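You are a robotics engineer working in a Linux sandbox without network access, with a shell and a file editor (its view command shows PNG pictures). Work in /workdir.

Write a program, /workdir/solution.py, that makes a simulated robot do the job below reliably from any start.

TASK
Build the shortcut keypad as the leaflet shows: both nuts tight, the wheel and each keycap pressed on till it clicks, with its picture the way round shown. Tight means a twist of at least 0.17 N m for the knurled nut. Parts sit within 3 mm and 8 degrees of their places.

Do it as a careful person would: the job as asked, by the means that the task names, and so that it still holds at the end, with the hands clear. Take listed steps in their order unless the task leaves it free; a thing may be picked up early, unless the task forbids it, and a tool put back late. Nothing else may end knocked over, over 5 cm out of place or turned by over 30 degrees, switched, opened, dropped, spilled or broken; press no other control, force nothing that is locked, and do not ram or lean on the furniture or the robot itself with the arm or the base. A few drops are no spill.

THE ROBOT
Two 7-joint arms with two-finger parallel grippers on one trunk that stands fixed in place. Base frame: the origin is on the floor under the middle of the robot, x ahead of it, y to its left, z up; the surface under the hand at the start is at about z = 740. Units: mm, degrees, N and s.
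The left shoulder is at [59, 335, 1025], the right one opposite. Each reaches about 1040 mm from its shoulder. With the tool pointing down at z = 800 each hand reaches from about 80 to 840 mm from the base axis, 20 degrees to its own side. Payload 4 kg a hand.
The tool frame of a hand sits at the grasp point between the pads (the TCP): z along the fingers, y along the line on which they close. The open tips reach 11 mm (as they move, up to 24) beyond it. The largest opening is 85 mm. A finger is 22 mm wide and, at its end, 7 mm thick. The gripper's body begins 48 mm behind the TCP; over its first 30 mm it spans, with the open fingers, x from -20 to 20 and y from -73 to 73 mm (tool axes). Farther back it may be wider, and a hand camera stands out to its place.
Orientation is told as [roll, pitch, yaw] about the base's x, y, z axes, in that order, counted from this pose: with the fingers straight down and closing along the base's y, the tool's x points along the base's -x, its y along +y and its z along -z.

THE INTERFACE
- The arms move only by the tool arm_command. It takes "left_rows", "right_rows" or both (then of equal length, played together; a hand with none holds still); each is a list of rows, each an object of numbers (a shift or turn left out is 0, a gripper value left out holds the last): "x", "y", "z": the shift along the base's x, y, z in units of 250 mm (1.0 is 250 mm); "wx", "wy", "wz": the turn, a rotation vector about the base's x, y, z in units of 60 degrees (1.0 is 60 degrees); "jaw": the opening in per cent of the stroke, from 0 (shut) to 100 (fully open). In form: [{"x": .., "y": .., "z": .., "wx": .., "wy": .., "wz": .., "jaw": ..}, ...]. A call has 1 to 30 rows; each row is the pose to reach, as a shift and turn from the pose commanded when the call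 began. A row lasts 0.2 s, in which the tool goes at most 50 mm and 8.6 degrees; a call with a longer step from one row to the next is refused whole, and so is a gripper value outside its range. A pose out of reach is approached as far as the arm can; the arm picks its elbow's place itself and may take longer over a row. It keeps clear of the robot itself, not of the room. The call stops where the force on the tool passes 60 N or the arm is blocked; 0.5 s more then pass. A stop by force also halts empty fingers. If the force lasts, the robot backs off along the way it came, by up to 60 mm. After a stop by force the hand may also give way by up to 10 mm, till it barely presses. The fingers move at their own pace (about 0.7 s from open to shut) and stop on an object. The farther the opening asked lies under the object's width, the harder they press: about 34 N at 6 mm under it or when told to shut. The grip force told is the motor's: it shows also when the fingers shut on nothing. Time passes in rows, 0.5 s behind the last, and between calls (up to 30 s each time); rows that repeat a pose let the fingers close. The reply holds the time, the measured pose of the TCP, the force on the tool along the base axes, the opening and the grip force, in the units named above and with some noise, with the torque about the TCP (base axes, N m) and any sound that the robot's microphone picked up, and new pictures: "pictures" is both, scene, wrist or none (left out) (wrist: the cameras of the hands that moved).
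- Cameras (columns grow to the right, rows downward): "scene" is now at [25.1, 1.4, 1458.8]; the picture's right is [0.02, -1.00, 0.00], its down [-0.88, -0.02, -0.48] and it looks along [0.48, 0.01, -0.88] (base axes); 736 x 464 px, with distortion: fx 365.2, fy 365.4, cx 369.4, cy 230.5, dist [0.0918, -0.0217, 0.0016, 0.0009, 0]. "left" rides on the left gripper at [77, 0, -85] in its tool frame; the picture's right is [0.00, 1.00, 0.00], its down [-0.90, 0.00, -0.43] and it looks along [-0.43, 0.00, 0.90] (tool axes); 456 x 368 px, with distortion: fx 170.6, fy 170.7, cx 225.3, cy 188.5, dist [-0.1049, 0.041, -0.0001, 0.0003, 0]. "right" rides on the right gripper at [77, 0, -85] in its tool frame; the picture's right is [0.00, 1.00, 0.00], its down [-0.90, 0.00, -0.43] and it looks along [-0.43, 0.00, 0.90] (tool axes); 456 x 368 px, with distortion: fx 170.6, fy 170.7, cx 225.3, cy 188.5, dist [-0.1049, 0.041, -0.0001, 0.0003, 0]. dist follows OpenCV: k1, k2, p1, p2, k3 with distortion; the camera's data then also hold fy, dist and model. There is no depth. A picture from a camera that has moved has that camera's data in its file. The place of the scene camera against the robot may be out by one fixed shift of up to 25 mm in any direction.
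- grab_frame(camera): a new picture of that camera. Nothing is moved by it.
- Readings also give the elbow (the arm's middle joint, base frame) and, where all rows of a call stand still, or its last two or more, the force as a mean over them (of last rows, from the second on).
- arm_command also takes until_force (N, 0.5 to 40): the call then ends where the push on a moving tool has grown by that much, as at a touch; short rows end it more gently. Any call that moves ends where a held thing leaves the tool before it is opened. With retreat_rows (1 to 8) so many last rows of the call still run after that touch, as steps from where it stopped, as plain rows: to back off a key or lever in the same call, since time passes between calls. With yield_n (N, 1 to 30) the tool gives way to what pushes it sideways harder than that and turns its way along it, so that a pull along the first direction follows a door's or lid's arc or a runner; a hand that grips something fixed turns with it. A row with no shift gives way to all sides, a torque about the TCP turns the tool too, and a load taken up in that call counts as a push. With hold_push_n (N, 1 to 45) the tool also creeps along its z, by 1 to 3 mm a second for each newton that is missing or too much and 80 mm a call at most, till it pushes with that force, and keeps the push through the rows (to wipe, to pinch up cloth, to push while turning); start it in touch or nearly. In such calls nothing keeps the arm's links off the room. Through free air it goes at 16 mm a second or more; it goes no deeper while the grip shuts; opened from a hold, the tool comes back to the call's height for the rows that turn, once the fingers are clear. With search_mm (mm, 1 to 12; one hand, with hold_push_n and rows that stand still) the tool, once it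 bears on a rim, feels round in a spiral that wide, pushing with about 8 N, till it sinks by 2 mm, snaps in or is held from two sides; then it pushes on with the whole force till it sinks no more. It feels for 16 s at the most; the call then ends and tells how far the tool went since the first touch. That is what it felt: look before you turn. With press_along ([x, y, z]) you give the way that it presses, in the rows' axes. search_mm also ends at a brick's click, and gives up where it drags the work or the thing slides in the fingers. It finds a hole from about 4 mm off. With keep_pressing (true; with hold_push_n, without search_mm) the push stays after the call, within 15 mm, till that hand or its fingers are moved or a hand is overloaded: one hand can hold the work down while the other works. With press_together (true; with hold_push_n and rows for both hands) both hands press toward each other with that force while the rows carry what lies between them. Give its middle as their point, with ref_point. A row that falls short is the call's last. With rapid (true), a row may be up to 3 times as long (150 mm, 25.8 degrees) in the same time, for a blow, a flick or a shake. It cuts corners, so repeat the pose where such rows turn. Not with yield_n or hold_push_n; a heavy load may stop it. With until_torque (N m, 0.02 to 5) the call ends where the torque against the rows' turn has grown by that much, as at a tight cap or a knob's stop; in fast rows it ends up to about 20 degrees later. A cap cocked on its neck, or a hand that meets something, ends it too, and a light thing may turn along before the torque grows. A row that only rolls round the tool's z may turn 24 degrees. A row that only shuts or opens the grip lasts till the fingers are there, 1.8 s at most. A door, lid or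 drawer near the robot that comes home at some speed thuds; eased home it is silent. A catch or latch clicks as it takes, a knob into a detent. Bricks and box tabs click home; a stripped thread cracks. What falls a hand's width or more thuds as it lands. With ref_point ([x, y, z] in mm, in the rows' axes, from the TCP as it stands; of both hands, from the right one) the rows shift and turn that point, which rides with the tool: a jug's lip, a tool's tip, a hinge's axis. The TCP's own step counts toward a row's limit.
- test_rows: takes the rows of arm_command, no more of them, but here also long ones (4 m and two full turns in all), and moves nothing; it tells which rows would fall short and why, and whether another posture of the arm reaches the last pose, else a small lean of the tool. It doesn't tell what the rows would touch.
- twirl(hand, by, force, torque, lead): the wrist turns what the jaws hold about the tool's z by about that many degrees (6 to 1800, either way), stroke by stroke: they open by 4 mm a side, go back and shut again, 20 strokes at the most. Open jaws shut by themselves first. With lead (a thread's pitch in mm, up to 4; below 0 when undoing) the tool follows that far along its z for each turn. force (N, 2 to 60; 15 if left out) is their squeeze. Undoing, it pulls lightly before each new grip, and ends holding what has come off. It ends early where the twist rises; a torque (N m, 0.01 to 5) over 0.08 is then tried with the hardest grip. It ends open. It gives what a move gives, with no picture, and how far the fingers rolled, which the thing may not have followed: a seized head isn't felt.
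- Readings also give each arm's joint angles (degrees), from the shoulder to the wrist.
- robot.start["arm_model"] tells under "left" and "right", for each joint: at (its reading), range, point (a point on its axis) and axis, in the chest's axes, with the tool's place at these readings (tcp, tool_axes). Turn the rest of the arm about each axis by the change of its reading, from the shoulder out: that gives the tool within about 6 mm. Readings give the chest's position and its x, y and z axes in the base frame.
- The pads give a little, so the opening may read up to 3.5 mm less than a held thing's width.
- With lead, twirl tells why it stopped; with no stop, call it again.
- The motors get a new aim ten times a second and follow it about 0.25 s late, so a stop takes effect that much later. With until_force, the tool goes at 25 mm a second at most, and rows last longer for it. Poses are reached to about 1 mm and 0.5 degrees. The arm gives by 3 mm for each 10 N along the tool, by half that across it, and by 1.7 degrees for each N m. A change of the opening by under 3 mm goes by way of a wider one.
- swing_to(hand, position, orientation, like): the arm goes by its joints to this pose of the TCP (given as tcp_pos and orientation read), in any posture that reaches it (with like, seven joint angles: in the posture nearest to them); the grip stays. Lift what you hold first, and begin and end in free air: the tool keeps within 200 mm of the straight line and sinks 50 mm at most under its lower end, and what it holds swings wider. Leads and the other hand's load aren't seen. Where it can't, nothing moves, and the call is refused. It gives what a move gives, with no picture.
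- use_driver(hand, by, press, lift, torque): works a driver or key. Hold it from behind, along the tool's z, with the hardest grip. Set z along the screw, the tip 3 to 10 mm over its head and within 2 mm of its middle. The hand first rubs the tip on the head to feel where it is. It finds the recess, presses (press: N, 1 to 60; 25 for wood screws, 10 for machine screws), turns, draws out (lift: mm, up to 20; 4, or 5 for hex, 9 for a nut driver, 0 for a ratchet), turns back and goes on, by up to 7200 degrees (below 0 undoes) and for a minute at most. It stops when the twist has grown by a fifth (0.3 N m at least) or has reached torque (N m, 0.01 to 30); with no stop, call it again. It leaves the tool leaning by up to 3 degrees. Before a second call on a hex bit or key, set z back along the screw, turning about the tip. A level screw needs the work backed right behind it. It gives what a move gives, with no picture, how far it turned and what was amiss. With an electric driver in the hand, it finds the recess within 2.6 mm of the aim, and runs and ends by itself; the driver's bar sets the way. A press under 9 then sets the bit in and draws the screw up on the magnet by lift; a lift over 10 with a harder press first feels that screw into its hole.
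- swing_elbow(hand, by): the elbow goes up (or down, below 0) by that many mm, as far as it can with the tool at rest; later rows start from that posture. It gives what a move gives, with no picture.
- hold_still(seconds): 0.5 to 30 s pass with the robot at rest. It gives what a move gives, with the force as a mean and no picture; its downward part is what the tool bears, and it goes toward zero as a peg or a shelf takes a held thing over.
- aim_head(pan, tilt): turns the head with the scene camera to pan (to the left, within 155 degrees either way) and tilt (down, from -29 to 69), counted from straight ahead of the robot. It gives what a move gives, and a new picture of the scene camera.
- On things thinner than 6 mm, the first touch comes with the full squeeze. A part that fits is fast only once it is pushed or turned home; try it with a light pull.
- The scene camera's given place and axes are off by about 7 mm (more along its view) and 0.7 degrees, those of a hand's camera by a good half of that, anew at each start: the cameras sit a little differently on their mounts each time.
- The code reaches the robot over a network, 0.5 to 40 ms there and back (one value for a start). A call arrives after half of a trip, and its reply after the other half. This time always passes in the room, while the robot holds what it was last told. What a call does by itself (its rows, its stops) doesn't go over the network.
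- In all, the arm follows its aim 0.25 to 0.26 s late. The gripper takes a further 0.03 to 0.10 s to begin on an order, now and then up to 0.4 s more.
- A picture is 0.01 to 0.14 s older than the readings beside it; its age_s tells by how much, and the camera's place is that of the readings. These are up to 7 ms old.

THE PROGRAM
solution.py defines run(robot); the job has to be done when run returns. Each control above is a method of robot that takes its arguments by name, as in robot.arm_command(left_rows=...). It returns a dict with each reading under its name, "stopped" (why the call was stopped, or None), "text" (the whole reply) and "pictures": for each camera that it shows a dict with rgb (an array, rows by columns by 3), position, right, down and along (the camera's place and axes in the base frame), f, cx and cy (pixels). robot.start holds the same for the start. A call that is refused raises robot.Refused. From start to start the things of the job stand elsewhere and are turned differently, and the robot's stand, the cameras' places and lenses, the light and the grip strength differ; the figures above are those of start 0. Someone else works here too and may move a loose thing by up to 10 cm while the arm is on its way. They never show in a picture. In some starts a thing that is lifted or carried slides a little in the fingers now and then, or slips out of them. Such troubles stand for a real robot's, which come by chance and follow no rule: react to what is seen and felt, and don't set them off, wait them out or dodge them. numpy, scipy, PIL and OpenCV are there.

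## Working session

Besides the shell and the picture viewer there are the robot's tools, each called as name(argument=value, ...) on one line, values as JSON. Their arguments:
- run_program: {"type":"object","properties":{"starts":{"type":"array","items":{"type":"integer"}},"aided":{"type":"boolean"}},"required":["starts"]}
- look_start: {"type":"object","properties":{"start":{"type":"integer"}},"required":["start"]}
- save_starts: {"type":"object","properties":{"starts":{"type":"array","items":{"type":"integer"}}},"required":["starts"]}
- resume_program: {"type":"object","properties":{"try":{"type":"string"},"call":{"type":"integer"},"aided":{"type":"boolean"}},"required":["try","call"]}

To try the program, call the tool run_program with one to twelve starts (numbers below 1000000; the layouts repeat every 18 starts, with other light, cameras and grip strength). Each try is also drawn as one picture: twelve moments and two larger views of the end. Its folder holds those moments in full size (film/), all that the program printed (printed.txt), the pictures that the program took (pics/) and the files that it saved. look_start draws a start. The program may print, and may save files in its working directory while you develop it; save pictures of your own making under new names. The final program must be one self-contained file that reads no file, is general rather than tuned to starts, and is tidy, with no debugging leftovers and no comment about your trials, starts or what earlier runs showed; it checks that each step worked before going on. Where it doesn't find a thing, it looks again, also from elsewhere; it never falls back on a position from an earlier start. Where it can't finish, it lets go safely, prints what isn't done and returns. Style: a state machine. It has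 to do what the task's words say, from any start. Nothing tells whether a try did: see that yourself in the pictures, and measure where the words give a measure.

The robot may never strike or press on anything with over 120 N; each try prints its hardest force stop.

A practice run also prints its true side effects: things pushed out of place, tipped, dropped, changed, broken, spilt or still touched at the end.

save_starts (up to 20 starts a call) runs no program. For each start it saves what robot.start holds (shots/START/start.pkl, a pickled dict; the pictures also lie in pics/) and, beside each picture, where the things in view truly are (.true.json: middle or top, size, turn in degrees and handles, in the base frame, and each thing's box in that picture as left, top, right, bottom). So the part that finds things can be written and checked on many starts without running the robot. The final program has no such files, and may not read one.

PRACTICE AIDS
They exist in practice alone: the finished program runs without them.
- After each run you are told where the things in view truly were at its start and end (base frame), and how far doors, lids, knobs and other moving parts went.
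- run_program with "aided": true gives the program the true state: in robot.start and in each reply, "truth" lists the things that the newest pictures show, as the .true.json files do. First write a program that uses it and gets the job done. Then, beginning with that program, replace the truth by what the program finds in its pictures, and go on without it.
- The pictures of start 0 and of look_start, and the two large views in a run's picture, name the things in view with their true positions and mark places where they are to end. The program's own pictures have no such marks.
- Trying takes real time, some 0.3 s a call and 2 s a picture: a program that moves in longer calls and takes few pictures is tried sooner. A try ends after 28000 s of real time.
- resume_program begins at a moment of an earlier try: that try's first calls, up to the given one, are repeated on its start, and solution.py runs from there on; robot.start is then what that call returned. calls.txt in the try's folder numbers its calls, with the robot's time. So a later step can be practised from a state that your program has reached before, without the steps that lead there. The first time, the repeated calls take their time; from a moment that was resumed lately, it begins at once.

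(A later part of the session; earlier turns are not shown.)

```bash
cd /workdir/dev; cat src/10_geometry.py src/20_parts.py src/30_view.py
```

```text
"""Builds the shortcut keypad of the leaflet: battery, board, plate, two nuts, eight caps, wheel.

Lengths are in mm and angles in degrees. Poses are 4 x 4 matrices in the base frame, with
heights counted from the table top. A part's frame lies in the middle of its underside. The
keypad's x axis points to the wheel. A hand's frame lies at the TCP with z up and y along the
closing line; its camera rides on the -x side.
"""
import re
from dataclasses import dataclass, field, replace
from itertools import permutations, product

import cv2
import numpy as np
from numpy.linalg import inv, norm
from scipy.ndimage import (binary_opening, distance_transform_edt, gaussian_filter,
                           gaussian_filter1d, label, maximum_filter)
from scipy.optimize import least_squares
from scipy.spatial import cKDTree
from scipy.spatial.transform import Rotation

TABLE = 740.0


class Setback(Exception):
    """A step did not work out; the text says what was seen or felt."""


# ---------------------------------------------------------------- geometry

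def frame(x=0.0, y=0.0, z=0.0, yaw=0.0, pitch=0.0, roll=0.0):
    pose = np.eye(4)
    pose[:3, :3] = Rotation.from_euler("xyz", [roll, pitch, yaw], degrees=True).as_matrix()
    pose[:3, 3] = x, y, z
    return pose


def moved(pose, points):
    return np.asarray(points, float) @ pose[:3, :3].T + pose[:3, 3]


def heading(pose):
    return np.degrees(np.arctan2(pose[1, 0], pose[0, 0]))


def level(pose, z):
    """The pose set upright at height z."""
    return frame(pose[0, 3], pose[1, 3], z, heading(pose))


def tilt(pose):
    return norm(turn_between(pose, level(pose, 0)))


def lies_flat(pose):
    return abs(pose[2, 3]) < 3 and tilt(pose) < 3


def apart(a, b):
    return norm(a[:2, 3] - b[:2, 3])


def wrap(angle, period=360.0):
    return (angle + period / 2) % period - period / 2


def turn_between(a, b):
    """The rotation vector that takes pose a to pose b."""
    return Rotation.from_matrix(b[:3, :3] @ a[:3, :3].T).as_rotvec(degrees=True)


def agree(a, b, distance, angle):
    return apart(a, b) < distance and norm(turn_between(a, b)) < angle


def lattice(half_x, half_y, step):
    """A grid of points in the plane z = 0, indexed [x, y], with the origin in its middle."""
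    nx, ny = int(half_x / step), int(half_y / step)
    x, y = np.mgrid[-nx:nx + 1, -ny:ny + 1] * float(step)
    return np.dstack([x, y, 0 * x])


def block(x, y, length, width, bottom, top):
    return [[x - length / 2, y - width / 2, bottom], [x + length / 2, y + width / 2, top]]


def screened(points, eye, blocks):
    """Tells for each point whether one of the blocks lies between it and the eye."""
    def crossed(origins, low, high):
        ray = eye - origins + 1e-9
        a, b = (low + 0.02 - origins) / ray, (high - 0.02 - origins) / ray
        enter, leave = np.minimum(a, b).max(-1), np.maximum(a, b).min(-1)
        return (leave > np.maximum(enter, 0)) & (enter < 1)

    blocks = np.reshape(blocks, (-1, 2, 3))
    hit = crossed(points, blocks[:, 0].min(0, initial=0), blocks[:, 1].max(0, initial=0))
    hit[hit] = np.any([crossed(points[hit], *corners) for corners in blocks], 0)
    return hit


def gap(pose, balls, solids):
    """The least distance from balls (x, y, z, radius) riding on a pose to (pose, blocks) solids."""
    least = 1000.0
    for place, blocks in solids:
        points = moved(inv(place) @ pose, balls[:, :3])[:, None]
        low, high = np.array(blocks, float).transpose(1, 0, 2)
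        distance = norm(points - np.clip(points, low, high), axis=2) - balls[:, 3:]
        least = min(least, distance.min())
    return least


# ---------------------------------------------------------------- the parts

def disc(x, y, radius):
    """Flat shapes are functions that give each point's distance from the shape, below 0 inside."""
    return lambda p: np.hypot(p[..., 0] - x, p[..., 1] - y) - radius


def ring(x, y, radius, width):
    return lambda p: np.abs(disc(x, y, radius)(p)) - width / 2


def polygon(*corners):
    corners = np.array(corners, float)
    normals = (np.roll(corners, -1, 0) - corners)[:, ::-1] * [1, -1]
    normals /= norm(normals, axis=1, keepdims=True)
    normals *= np.sign(((corners - corners.mean(0)) * normals).sum(1, keepdims=True))
    return lambda p: ((p[..., None, :2] - corners) * normals).sum(-1).max(-1)


def bar(x0, y0, x1, y1, width):
    a, b, side = np.array([[x0, y0], [x1, y1], [y0 - y1, x1 - x0]], float)
    side *= width / 2 / norm(side)
    return polygon(a + side, b + side, b - side, a - side)


def square(x, y, side):
    return bar(x - side / 2, y, x + side / 2, y, side)


def box_rim(x, y, length, width, z):
    """Rims are arrays of points on an edge with their tangents: x, y, z, dx, dy, dz."""
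    rim = []
    for side in (-1, 1):
        rim += [(x + t, y + side * width / 2, z, 1, 0, 0) for t in spaced(length)]
        rim += [(x + side * length / 2, y + t, z, 0, 1, 0) for t in spaced(width)]
    return np.array(rim, float)


def spaced(length):
    return np.linspace(-0.5, 0.5, int(length / 2.1)) * (length - 3.6)


def round_rim(x, y, diameter, z):
    angle = np.linspace(0, 2 * np.pi, max(int(2 * diameter), 16), endpoint=False)
    c, s = np.cos(angle), np.sin(angle)
    return np.c_[x + diameter / 2 * c, y + diameter / 2 * s, z + 0 * c, -s, c, 0 * c]


@dataclass(eq=False)
class Kind:
    """What a part looks like, how it is held and how it goes on."""
    name: str
    size: tuple             # length, width, height
    period: float           # the turn after which it looks the same; 0 if it is round
    face: tuple             # half length, half width and height of the patch with its pattern
    pattern: list           # (shade, shape), painted in this order on shade 0
    contrast: tuple         # the weights of red, green and blue that bring the pattern out
    grip: tuple             # where along x it is held, its width there, height of the fingertips
    entry: float = 0.0      # height of its underside where it first meets the keypad
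    seat: float = 0.0       # height of its underside when it is home
    tint: tuple = None      # its lightness, redness and yellowness against the table
    least: float = 0.4      # the least quality of a fit that counts as a find
    toppled: bool = False
    rims: list = field(default_factory=list)
    blocks: list = field(default_factory=list)

    @property
    def long(self):
        return self.size[0] > 100

    @property
    def coloured(self):
        return abs(sum(self.contrast)) < 0.1

    def bulk(self, margin=0.0):
        length, width, height = self.size
        return [block(0, 0, length + 2 * margin, width + 2 * margin, 0, height)]


LIGHT, DARK = (0.33, 0.33, 0.33), (-0.33, -0.33, -0.33)
RED, GREEN, BLUE = (1.0, -1.0, 0.0), (-0.6, 1.0, -0.4), (-0.5, -0.5, 1.0)
YELLOW, GOLD = (0.5, 0.5, -1.0), (1.0, 0.0, -0.55)
KEYS = [(x, y) for y in (17, -17) for x in (-50, -27, -4, 19)]
STUDS = [(-83, 0), (83, 0)]
SHAFT = (49, 0)

CASE = Kind(
    "case", (190, 58, 43), 180, (106, 41, 13), [(1, bar(-97, 0, 97, 0, 62))], BLUE, (0, 58, 5),
    rims=[box_rim(0, 0, 189.6, 57.7, 19), box_rim(0, 0, 189.6, 57.7, 0),
          box_rim(0, 0, 132, 52, 19), box_rim(0, 0, 132, 52, 7.1)]
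    + [round_rim(*stud, 4.4, 42.5) for stud in STUDS],
    blocks=[block(0, 0, 189.6, 57.7, 0, 7.1)]
    + [block(0, side * 27.42, 189.6, 2.85, 0, 19) for side in (-1, 1)]
    + [block(side * 80.4, 0, 28.8, 57.7, 0, 19) for side in (-1, 1)]
    + [block(*stud, 8, 8, 0, 42.5) for stud in STUDS])
BATTERY = Kind(
    "battery", (50, 22, 11.3), 180, (30, 15, 11.3),
    [(1, bar(side * 20.5, 0, side * 25, 0, 22)) for side in (-1, 1)], YELLOW, (0, 22, 3),
    entry=10, seat=7.2, tint=(0.56, 0.01, 0.01), least=0.5,
    rims=[box_rim(0, 0, 50, 22, 11.3), box_rim(0, 0, 50, 22, 0)],
    blocks=[block(0, 0, 50, 22, 0, 11.3)])
BOARD = Kind(
    "board", (190, 58, 22), 360, (103, 37, 3),
    [(1, bar(-95, 0, 95, 0, 58)), (0, square(*SHAFT, 11))]
    + [(-0.3, square(*key, 15)) for key in KEYS], GREEN, (-4, 48, 2.2),
    entry=42.5, seat=19,
    rims=[box_rim(0, 0, 190, 58, 1.65), box_rim(0, 0, 190, 58, 0),
          box_rim(*SHAFT, 10, 10, 11.4), round_rim(*SHAFT, 6, 22)]
    + [round_rim(*stud, 7.3, 1.65) for stud in STUDS]
    + [box_rim(*key, side, side, z) for key in KEYS
       for side, z in ((13.6, 1.65), (13.6, 9.4), (7, 13.5))],
    blocks=[block(0, 0, 190, 58, 0, 1.65), block(*SHAFT, 6, 6, 1, 22)]
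    + [block(*key, side, side, 1, z) for key in KEYS
       for side, z in ((13.6, 9.4), (10, 13.2), (5, 17))])
PLATE = Kind(
    "plate", (190, 58, 8), 360, (103, 37, 8),
    [(1, bar(-95, 0, 95, 0, 58)), (-0.5, square(*SHAFT, 12.8))]
    + [(-0.5, square(*key, 14.7)) for key in KEYS], LIGHT, (0, 58, 1),
    entry=42.5, seat=20.8,
    rims=[box_rim(0, 0, 190.3, 58.3, 8), box_rim(0, 0, 190, 58, 0), box_rim(*SHAFT, 12.8, 12.8, 8)]
    + [round_rim(*stud, 6.4, 8) for stud in STUDS]
    + [box_rim(*key, 14.7, 14.7, 8) for key in KEYS],
    blocks=[block(0, 0, 190, 58, 0, 8)])
NUT = Kind(
    "nut", (23, 23, 16), 0, (14, 14, 16), [(1, disc(0, 0, 11.4)), (-1, disc(0, 0, 3.1))],
    LIGHT, (0, 22.8, 4.5), entry=42.5, seat=28.8, tint=(0.2, 0.03, 0.06), least=0.62,
    rims=[round_rim(0, 0, 22.8, 16), round_rim(0, 0, 6.1, 16)])
WHEEL = Kind(
    "wheel", (22, 22, 17), 0, (14, 14, 16.5), [(1, disc(0, 0, 10.6))],
    GOLD, (0, 22, 4), entry=41.5, seat=30.8, tint=(-0.67, 0.2, 0.7),
    rims=[round_rim(0, 0, 21, 16.3)])

# The leaflet leans back on its stand; its frame lies in the middle of its foot.
SHEET = frame(roll=63) @ frame(y=148.5)
SHEET_RIM = box_rim(0, 0, 420, 297, 0)[::3]
LEAFLET = Kind(
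    "leaflet", (420, 135, 265), 360, (240, 30, 0), [(1, bar(-212, 30, 212, 30, 60))], LIGHT, None,
    rims=[np.c_[moved(SHEET, SHEET_RIM[:, :3]), SHEET_RIM[:, 3:] @ SHEET[:3, :3].T]])


def keycap(colour, tint, contrast, *icon):
    half = 7 if contrast is LIGHT else 6.3
    return Kind(colour + " keycap", (18, 18, 12.6), 360, (half, half, 12.6),
                [(1, shape) for shape in icon], contrast, (0, 18, 1.5),
                entry=36, seat=32.6, tint=tint, least=0.45)


# In the order of KEYS: back, forward, drop, magnifier; house, tick, flag, heart.
CAPS = [
    keycap("red", (-0.47, 0.68, 0.48), LIGHT,
           bar(5.6, 0, -1, 0, 3.6), polygon((0, 5.3), (-6.05, 0), (0, -5.3))),
    keycap("green", (-0.47, -0.36, 0.15), LIGHT,
           bar(-5.6, 0, 1, 0, 3.6), polygon((0, 5.3), (6.05, 0), (0, -5.3))),
    keycap("yellow", (-0.18, 0.18, 1.04), DARK,
           disc(0, -2, 3.35), polygon((-2.75, -0.4), (2.75, -0.4), (0, 5.7))),
    keycap("blue", (-0.31, -0.22, -0.48), LIGHT,
           ring(-1.7, 1.7, 3.35, 2.05), bar(0.65, -0.65, 5.45, -5.45, 2.15)),
    keycap("white", (0.18, 0.03, 0.08), DARK,
           bar(0, -5, 0, 1, 7.15), polygon((-5.5, 0.25), (5.5, 0.25), (0, 5.5))),
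    keycap("black", (-0.75, 0.05, 0.09), LIGHT,
           bar(-5.15, 0.2, -1.1, -4.15, 2.15), bar(-1.7, -4.35, 5.55, 5.1, 2.15)),
    keycap("orange", (-0.39, 0.51, 0.79), DARK,
           bar(-3.45, -5.6, -3.45, 5.6, 0.95), polygon((-3.45, 5.6), (4.95, 2.3), (-3.45, -0.85))),
    keycap("purple", (-0.21, 0.24, -0.24), LIGHT,
           disc(2.8, 1.8, 3.25), disc(-2.8, 1.8, 3.25), disc(0, 0, 2),
           polygon((-6.25, 0.6), (6.25, 0.6), (0, -6.4))),
]


def toppled(kind, top, period, contrast, *pattern, rims=()):
    """A small part upside down, or on its side with its top towards -x, as seen from above."""
    width, _, height = kind.size
    length = width + height - top
    return replace(kind, size=(length, width, top), face=(length / 2 + 5, width / 2 + 5, top),
                   period=period, contrast=contrast, pattern=pattern, rims=rims,
                   grip=(0, kind.grip[1], 1.5), least=kind.least if rims else 0.2, toppled=True)


def toppled_cap(cap):
    lightness, *colour = cap.tint
    body = colour / norm(colour) @ [RED, YELLOW] if norm(colour) > 0.2 else LIGHT if lightness > 0 else DARK
    socket = (2 if body is DARK else 0.3, square(0, 0, 4.5))
    return [toppled(cap, 18, 180, body, (1, bar(-5.8, 0, 5.8, 0, 18))),
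            toppled(cap, 12.6, 90, body, (1, square(0, 0, 18)), socket)]


TOPPLED = {
    NUT: [toppled(NUT, 23, 180, LIGHT, (1, bar(-6.3, 0, 6.3, 0, 21))),
          toppled(NUT, 16, 0, LIGHT, *NUT.pattern,
                  rims=[round_rim(0, 0, 22.8, 12), round_rim(0, 0, 6.1, 16)])],
    WHEEL: [toppled(WHEEL, 22, 360, GOLD, (1, bar(-8.5, 0, 0, 0, 19)), (-0.7, bar(-4.5, 0, 8.5, 0, 21))),
            toppled(WHEEL, 17, 0, DARK, (1, disc(0, 0, 11)), (2, disc(0, 0, 3.2)))],
    **{cap: toppled_cap(cap) for cap in CAPS}}

# The leaflet's steps: each part with its place on the keypad.
STEPS = ([(BATTERY, (0, 0)), (BOARD, (0, 0)), (PLATE, (0, 0))] + [(NUT, stud) for stud in STUDS]
         + [(CAPS[i], KEYS[i]) for i in (0, 1, 4, 5, 2, 6, 3, 7)] + [(WHEEL, SHAFT)])


def keypad_after(steps):
    """The case with the parts of these steps on it, as one part."""
    steps = [(CASE, (0, 0)), *steps]
    cover = max(i for i, (kind, _) in enumerate(steps) if kind.long)
    top = steps[cover][0]
    blocks = [corners + [*place, kind.seat] for kind, place in steps
              for corners in np.array(kind.blocks or kind.bulk())]
    rims = [rim + [*place, kind.seat, 0, 0, 0] for kind, place in steps[cover:] for rim in kind.rims]
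    keypad = replace(top, name="keypad", size=(190, 58, 48), grip=CASE.grip, rims=rims, blocks=blocks,
                     face=(*top.face[:2], top.face[2] + top.seat))
    caps = [(kind.tint, square(*place, 20)) for kind, place in steps if kind in CAPS]
    if len(caps) > 5:       # they hide so much of the plate that their colours are the better mark
        return replace(keypad, contrast=RED, face=(75, 37, 41),
                       pattern=[(3 * tint[1], shape) for tint, shape in caps])
    return replace(keypad, pattern=top.pattern + [(2 * tint[0] + 0.3, shape) for tint, shape in caps])

# ---------------------------------------------------------------- seeing

class View:
    """A picture, the pose of its camera, and the (pose, blocks) solids that hide parts of it."""

    def __init__(self, picture, pose, screens=()):
        self.picture, self.pose, self.screens = picture, pose, list(screens)
        self.rgb = np.asarray(picture["rgb"], np.float32)

    def pixels(self, points):
        lens = self.picture
        x, y, z = np.moveaxis(moved(inv(self.pose), points), -1, 0)
        x, y = x / np.maximum(z, 1.0), y / np.maximum(z, 1.0)
        k1, k2, p1, p2, k3 = lens["dist"]
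        r = np.minimum(x * x + y * y, 4.0)
        gain = 1 + r * (k1 + r * (k2 + r * k3))
        u = x * gain + 2 * p1 * x * y + p2 * (r + 2 * x * x)
        v = y * gain + 2 * p2 * x * y + p1 * (r + 2 * y * y)
        return np.stack([lens["f"] * u + lens["cx"], lens["fy"] * v + lens["cy"]], -1) - 0.5

    def sees(self, points):
        pixels = self.pixels(points)
        seen = ((pixels > 3) & (pixels < np.array(self.rgb.shape[1::-1]) - 4)).all(-1)
        for place, blocks in self.screens:
            local = inv(place)
            seen &= ~screened(moved(local, points), moved(local, self.pose[:3, 3]), blocks)
        return seen

    def sample(self, pixels):
        return cv2.remap(self.rgb, pixels.astype(np.float32), None, cv2.INTER_CUBIC,
                         borderMode=cv2.BORDER_REPLICATE).clip(0)

    def colours(self, points):
        return self.sample(self.pixels(points))
```

```bash
cd /workdir/dev; cat src/35_find.py src/40_survey.py
```

```text
FLAT = ("x", "y", "yaw")
FREE = (*FLAT, "z", "pitch", "roll")


def changed(pose, axes, amounts):
    return pose @ frame(**dict(zip(axes, amounts)))


def tints(rgb):
    """Lightness, redness and yellowness on a logarithmic scale."""
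    return np.log(rgb + 8) @ np.array([LIGHT, RED, YELLOW], np.float32).T


def shades(view, kind, points):
    """The picture at these points, in the contrast that suits a part, about its mean."""
    rgb = view.colours(points)
    rgb = np.log(rgb + 8) if kind.coloured else 2 * np.sqrt(rgb / (np.median(rgb) + 8))
    return ((rgb - rgb.mean((0, 1))) @ kind.contrast).astype(np.float32)


def painted(kind, points, blur):
    shade = np.zeros(points.shape[:2])
    step = norm(points[1, 0] - points[0, 0])
    for value, shape in kind.pattern:
        shade += (value - shade) * np.clip(0.5 - shape(points) / step, 0, 1)
    return gaussian_filter(shade, blur / step).astype(np.float32)


def peaks(score, spacing, least):
    """Indices of the local maxima above a least score, the best first."""
    found = np.argwhere((score == maximum_filter(score, spacing)) & (score > least))
    return sorted(map(tuple, found), key=lambda index: -score[index])


def correlation(image, seen, pattern, weight):
    """The normalised correlation of a weighted pattern with what is seen of an image."""
    weight = weight / weight.sum()
    share = cv2.matchTemplate(seen, weight, cv2.TM_CCORR).clip(0.01)
    a, b, aa, bb, ab = (cv2.matchTemplate(seen * image ** i, weight * pattern ** j, cv2.TM_CCORR) / share
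                        for i, j in ((1, 0), (0, 1), (2, 0), (0, 2), (1, 1)))
    spread = np.sqrt((np.abs(aa - a * a) + 0.03 ** 2) * np.maximum(bb - b * b, 0.03))
    return (ab - a * b) / spread * np.interp(share, [0.3, 0.6, 1], [0, 0.85, 1])


def match(view, kind, around, radius, step, yaws):
    """Slides and turns a part's pattern about a pose; gives (correlation, pose), the best first."""
    half_x, half_y, height = kind.face
    span = np.hypot(half_x, half_y) + step
    patch = lattice(span, span, step)
    window = (np.clip(0.5 + (half_x - np.abs(patch[..., 0])) / step, 0, 1)
              * np.clip(0.5 + (half_y - np.abs(patch[..., 1])) / step, 0, 1))
    stencil = np.dstack([painted(kind, patch, max(0.85, 0.6 * step)), window]).astype(np.float32)
    middle = len(patch) // 2
    grid = lattice(*(np.broadcast_to(radius, 2) + span), step)
    points = moved(around @ frame(z=height), grid)
    image, seen = shades(view, kind, points), view.sees(points).astype(np.float32)
    best, best_yaw = -1.0, 0.0
    for yaw in yaws:
        turn = cv2.getRotationMatrix2D((middle, middle), float(yaw), 1)
        score = correlation(image, seen, *cv2.split(cv2.warpAffine(stencil, turn, stencil.shape[:2])))
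        best, best_yaw = np.maximum(best, score), np.where(score > best, yaw, best_yaw)
    return [(best[i], around @ frame(*grid[middle:, middle:][i], best_yaw[i]))
            for i in peaks(best, int(half_y / step) * 2 + 1, 0.4)[:12]]


def align(view, kind, pose):
    """Shifts, lifts and tilts a pose until the picture on the part's face is most like its pattern."""
    step = kind.face[1] / 18
    patch = lattice(*kind.face[:2], step) + [0, 0, kind.face[2]]

    def standard(image):
        values = gaussian_filter(image, blur)[seen]
        return (values - values.mean()) / (norm(values - values.mean()) + 1e-6)

    for blur in np.linspace(2.5, 0.8, 12):
        seen = view.sees(moved(pose, patch))
        if seen.mean() < 0.3:
            break
        here, *near = (standard(shades(view, kind, moved(changed(pose, FREE, nudge), patch)))
                       for nudge in np.eye(7, 6, -1) / 2)
        slopes, error = 2 * (near - here), standard(painted(kind, patch, 0.7)) - here
        pose = changed(pose, FREE, np.linalg.solve(slopes @ slopes.T + 1e-5 * np.eye(6), slopes @ error))
    return pose


class Edges:
    """The strongest colour steps within reach pixels of a part's visible rims."""

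    def __init__(self, view, kind, pose, reach):
        rims = np.vstack(kind.rims)
        number = np.concatenate([np.full(len(rim), i) for i, rim in enumerate(kind.rims)])
        seen = view.sees(moved(pose, rims[:, :3]))
        seen &= ~screened(rims[:, :3], moved(inv(pose), view.pose[:3, 3]), kind.blocks)
        if seen.sum() < 14:
            raise Setback(f"too little of the {kind.name} is in view")
        self.view, self.points, number = view, rims[seen, :3], number[seen]
        pixels = view.pixels(moved(pose, self.points))
        along = view.pixels(moved(pose, self.points + 0.1 * rims[seen, 3:])) - pixels
        along /= norm(along, axis=1, keepdims=True) + 1e-12
        self.across = along[:, ::-1] * [-1, 1]

        offsets = np.arange(-reach - 1, reach + 1.01, 0.25)
        lines = pixels[:, None] + offsets[:, None] * self.across[:, None]
        profile = np.mean([view.sample(lines + s * along[:, None]) for s in (-0.8, 0, 0.8)], 0)
        slope = 4 * norm(gaussian_filter1d(profile, 2.4, axis=1, order=1, mode="nearest"), axis=2)
        crest = (slope == maximum_filter(slope, (1, 3))) & (np.abs(offsets) <= reach)
        pick = (crest * slope * np.exp(-0.5 * (offsets / reach) ** 2)).argmax(1)
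        a, b, c = (slope[np.arange(len(pick)), pick + i] for i in (-1, 0, 1))
        offset = offsets[pick] + 0.125 * (a - c) / np.minimum(a - 2 * b + c, -1e-6) * crest.any(1)
        self.found = pixels + offset[:, None] * self.across
        self.strength = crest.any(1) * b / (b + 5)

        # Rims that run side by side in the picture cannot be told apart and count for less.
        i, j = cKDTree(pixels).query_pairs(3.0, output_type="ndarray").T
        twins = (number[i] != number[j]) & (np.abs((along[i] * along[j]).sum(1)) > 0.8)
        self.trust = np.ones(len(pixels))
        self.trust[np.r_[i[twins], j[twins]]] = 0.3
        self.ways = rims[seen, 3:5].T ** 2 + 1e-3

    def distances(self, pose):
        return ((self.view.pixels(moved(pose, self.points)) - self.found) * self.across).sum(1)

    def misfit(self, pose):
        return self.distances(pose) * self.strength * self.trust

    def support(self, pose):
        """From 0 to 1: how much of the rims, both along and across the part, lies on clear edges."""
        hits = self.strength * np.exp(-self.distances(pose) ** 2)
        return np.sqrt(np.prod([np.average(hits, weights=self.trust * way) for way in self.ways]))


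def solve(misfit, count, reach):
    """The small corrections that bring a misfit in pixels to its least, outliers aside."""
    return least_squares(lambda v: np.r_[misfit(v), 0.02 * v], np.zeros(count), loss="cauchy",
                         f_scale=max(0.2, reach / 8), max_nfev=15).x


def refine(view, kind, pose, free=FLAT):
    """Fits a part that lies close to a pose; gives (quality from 0 to 1, pose)."""
    if not kind.rims:
        found = match(view, kind, pose, 1.6, 0.2, np.arange(-9, 9.1, 1.5))
        return (2 * found[0][0] - 1.2, found[0][1]) if found else (0.0, pose)
    free = [axis for axis in free if kind.period or axis != "yaw"]
    try:
        for reach in (5, 3, 2, 1.5) if kind.long else (2, 1.5, 1.5):
            edges = Edges(view, kind, pose, reach)
            change = solve(lambda v: edges.misfit(changed(pose, free, v)), len(free), reach)
            pose = changed(pose, free, change)
    except Setback:
        return 0.0, pose
    return edges.support(pose), pose


def right_colour(view, cap, pose, score):
    """Whether a keycap's colour, set against the picture's mostly grey middle, is the right one.

    White says little, so a doubtful white cap must also be lighter than all around it."""
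    grey = np.median(tints(view.rgb[20:200:4, ::4]), (0, 1))
    face, beyond = (tints(view.colours(moved(pose @ frame(z=cap.face[2]), points)))
                    for points in (lattice(7, 7, 1), round_rim(0, 0, 36, 0)[None, :, :3]))
    if cap.tint[0] > 0 and score < 0.91 and pose[2, 3] < 20:
        if np.percentile(beyond[..., 0], 88) > np.median(face[:, [0, -1], 0]) - 0.15:
            return False
    errors = [norm((face.mean((0, 1)) - grey - other.tint)[1:]) for other in (cap, *CAPS)]
    return errors[0] < min(errors) + 0.2


def fits(view, kind, around, radius, sway=180.0, free=FLAT, heights=(0,)):
    """(quality, pose) of all that passes for a part within radius mm and sway degrees of a pose."""
    step, stride = (2.0, 3.0) if kind.long else (1.0, 6.0) if kind is BATTERY else (0.8, 10.0)
    count = int(min(sway, kind.period / 2) / stride)
    yaws = np.arange(-count, count + 1) * stride
    for height in heights:
        found = match(view, kind, frame(z=height) @ around, radius, step, yaws)
        for score, rough in found[:4] + [(0.6, around)] * kind.long:
            if free is FREE:
                guesses = [align(view, kind, rough)]
            elif score < 0.55 or ("keycap" in kind.name and not right_colour(view, kind, rough, score)):
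                guesses = []
            else:
                guesses = [rough] + [rough @ frame(x, yaw=yaw) for x, yaw in
                                     ((-3, 1), (3, -1), (-6, -1), (6, 1)) if kind.long]
            for quality, pose in (refine(view, kind, guess, free) for guess in guesses):
                if quality > kind.least:
                    yield quality + score / 4, pose


def unrivalled(view, kind, quality, top):
    """Whether no other small part fits better than that with its top at this pose."""
    rivals = [] if kind.blocks else CAPS + [WHEEL] * (kind.toppled and kind.tint[2] > 0.3)
    return all(fit[0] < quality for other in rivals if other.name != kind.name
               for fit in fits(view, other, top @ frame(z=-other.face[2]), 5))


def best_fit(view, candidates):
    """(kind, pose) of the best of these (quality, pose, kind) that has no rival; None if none."""
    for quality, pose, kind in sorted(candidates, key=lambda fit: -fit[0]):
        if unrivalled(view, kind, quality, pose @ frame(z=kind.face[2])):
            return kind, pose
    return None, None


def find(view, kind, *where):
    return best_fit(view, [(*fit, kind) for fit in fits(view, kind, *where)])[1]


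def find_fallen(view, part, around):
    """(kind, pose) of a part that may have toppled, or have come to lie on top of others."""
    around, candidates = level(around, 0), []
    free, heights = (FREE, (5, 20, 35)) if part.blocks else (FLAT, {NUT.seat, part.seat + 2})
    for kind in (part, *TOPPLED.get(part, ())):
        doubt = 0.05 * kind.toppled
        candidates += [(quality - doubt, pose, kind) for quality, pose in fits(view, kind, around, 110)]
        for quality, pose in fits(view, kind, around, 70, 180, free, heights):
            borne = not view.sees(moved(level(pose, 0), [[0, 0, 0]])).any()
            distinct = quality > 0.82 or kind.coloured      # the keypad has light and dark squares too
            if pose[2, 3] > 0 and not lies_flat(pose) and (part.blocks or borne and distinct):
                candidates.append((quality - doubt - 0.04, pose, kind))
    return best_fit(view, candidates)


def in_place(view, keypad, kind, place):
    """Whether a part is on its place. A long one is seen as the keypad's top, and a nut is felt."""
    seat = keypad @ frame(*place, kind.seat)
    return kind.long or kind is NUT or any(agree(pose, seat, 3, 8) for _, pose in fits(view, kind, seat, 5, 10))


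def mount_correction(sightings, kind):
    """How a hand's camera sits off its assumed place, from (view, pose) sightings of one part.

    Gives that correction, the part's pose and the least support among the views."""
    edges = [Edges(view, kind, pose, 1.5) for view, pose in sightings]
    correction, pose = np.eye(4), level(sightings[0][1], 0)

    def apparent(view, change):
        camera = view.pose @ correction @ frame(*change[:6])
        return view.pose @ inv(camera) @ pose @ frame(change[6], change[7], 0, change[8])

    for reach in (40, 8, 2, 1.5, 1.5):
        change = solve(lambda v: np.concatenate([e.misfit(apparent(e.view, v)) for e in edges]), 9, reach)
        seen = [apparent(e.view, change) for e in edges]
        correction = correction @ frame(*change[:6])
        pose = pose @ frame(change[6], change[7], 0, change[8])
        if reach < 10:
            edges = [Edges(e.view, kind, place, min(reach, 2)) for e, place in zip(edges, seen)]
    return correction, pose, min(e.support(place) for e, place in zip(edges, seen))


# ---------------------------------------------------------------- the table from above

FIELD = frame(480, -20)         # the middle of what is searched, and its half length and width
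FIELD_SIZE = (330, 560)


def camera_pose(picture):
    pose = frame(*(np.array(picture["position"]) - [0, 0, TABLE]))
    u, _, v = np.linalg.svd(np.c_[picture["right"], picture["down"], picture["along"]])
    pose[:3, :3] = u @ v
    return pose


class Survey:
    """What the head camera shows: the bare table, the leaflet, the larger parts, small spots."""

    def __init__(self, view, wanted):
        """Wanted maps each larger part that is to be found to its last known pose, or to None."""
        self.view = view
        self.points = moved(FIELD, lattice(*FIELD_SIZE, 2))
        self.tint = tints(view.colours(self.points))
        self.leaflet = self.find_leaflet()
        view.screens = [(pose, [block(0, 0, 436, 313, -20, 5)]) for pose, _ in self.leaflet]
        smooth, self.table = self.find_table()
        self.parts = {}
        for kind, known in wanted.items():
            pose = self.find_part(kind, known)
            if pose is not None:
                self.parts[kind] = pose
                view.screens.append((pose, np.array(kind.blocks) + [[-5, -5, -1], [5, 5, 0]]))
        self.open = self.table & view.sees(self.points)
        self.bare = self.open & smooth
        self.margin = distance_transform_edt(self.open, 2)
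        self.room = distance_transform_edt(self.bare, 2)
        self.inland = distance_transform_edt(self.table, 2)
        self.spots = self.find_spots()

    def find_leaflet(self):
        """The leaflet as a list of solids, empty if it is not seen."""
        found = match(self.view, LEAFLET, frame(720), (200, 300), 4, np.arange(-120, -59, 2))
        refined = [refine(self.view, LEAFLET, pose @ frame(x)) for _, pose in found[:3]
                   for x in (-36, -18, 0, 18, 36)]
        quality, pose = max(refined, key=lambda fit: fit[0], default=(0, None))
        return [(pose @ SHEET, [block(0, 0, 420, 297, -20, 0)])] if quality > 0.3 else []

    def find_table(self):
        """Masks of what is grey and smooth, and of the table top with all that lies on it."""
        tint = gaussian_filter(self.tint, (1.2, 1.2, 0))
        middle = norm(self.points[..., :2] - [450, 0], axis=2) < 180
        grey = norm((tint - np.median(tint[middle], 0))[..., 1:], axis=2) < 0.12
        even = norm(np.dstack(np.gradient(tint, axis=(0, 1))), axis=2) < 0.032
        smooth = binary_opening(grey & even & self.view.sees(self.points), np.ones((5, 5)))
        patches = label(smooth)[0]
        main = patches == 1 + np.bincount(patches[middle], minlength=2)[1:].argmax()
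        if main.sum() < 5000:
            raise Setback("the table is not seen")
        outline = cv2.convexHull(np.argwhere(main)[:, ::-1])
        return smooth, cv2.fillConvexPoly(np.zeros(main.shape, np.uint8), outline, 1) > 0

    def find_part(self, kind, known):
        step, stride = (4, 6) if kind.long else (2.5, 12)
        if known is None:
            found = match(self.view, kind, FIELD, FIELD_SIZE, step, range(0, kind.period, stride))
        else:
            found = match(self.view, kind, known, 110, step, range(-18, 19, stride))
        found = [pose for _, pose in found if self.value(self.table, pose[:3, 3])]
        refined = [fit for pose in found[:3] for fit in match(self.view, kind, pose, 6, 1.5, range(-5, 6))]
        return max(refined + [(0.6, known)], key=lambda fit: fit[0])[1]

    def find_spots(self):
        """(pose, tint) of everything small that stands out from the table around it."""
        weight = self.bare[..., None] + 1e-4
        ground = gaussian_filter(self.tint * weight, (7, 7, 0)) / gaussian_filter(weight, (7, 7, 0))
        relief = (self.tint - ground) * self.open[..., None]
        strength = gaussian_filter(norm(relief * [1.7, 1, 1], axis=2), 3)
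        colour = gaussian_filter(relief, (2.5, 2.5, 0))
        eye = self.view.pose[:3, 3]
        middles = self.points + (eye - self.points) * 8 / eye[2]
        return [(frame(*middles[i][:2]), colour[i]) for i in peaks(strength, 17, 0.17)
                if self.margin[i] > 9]

    def value(self, layer, points):
        """What a map of the table holds at these points."""
        index = np.rint((points[..., :2] - self.points[0, 0, :2]) / 2).astype(int)
        index = index.clip(0, np.array(layer.shape) - 1)
        return layer[index[..., 0], index[..., 1]]
```

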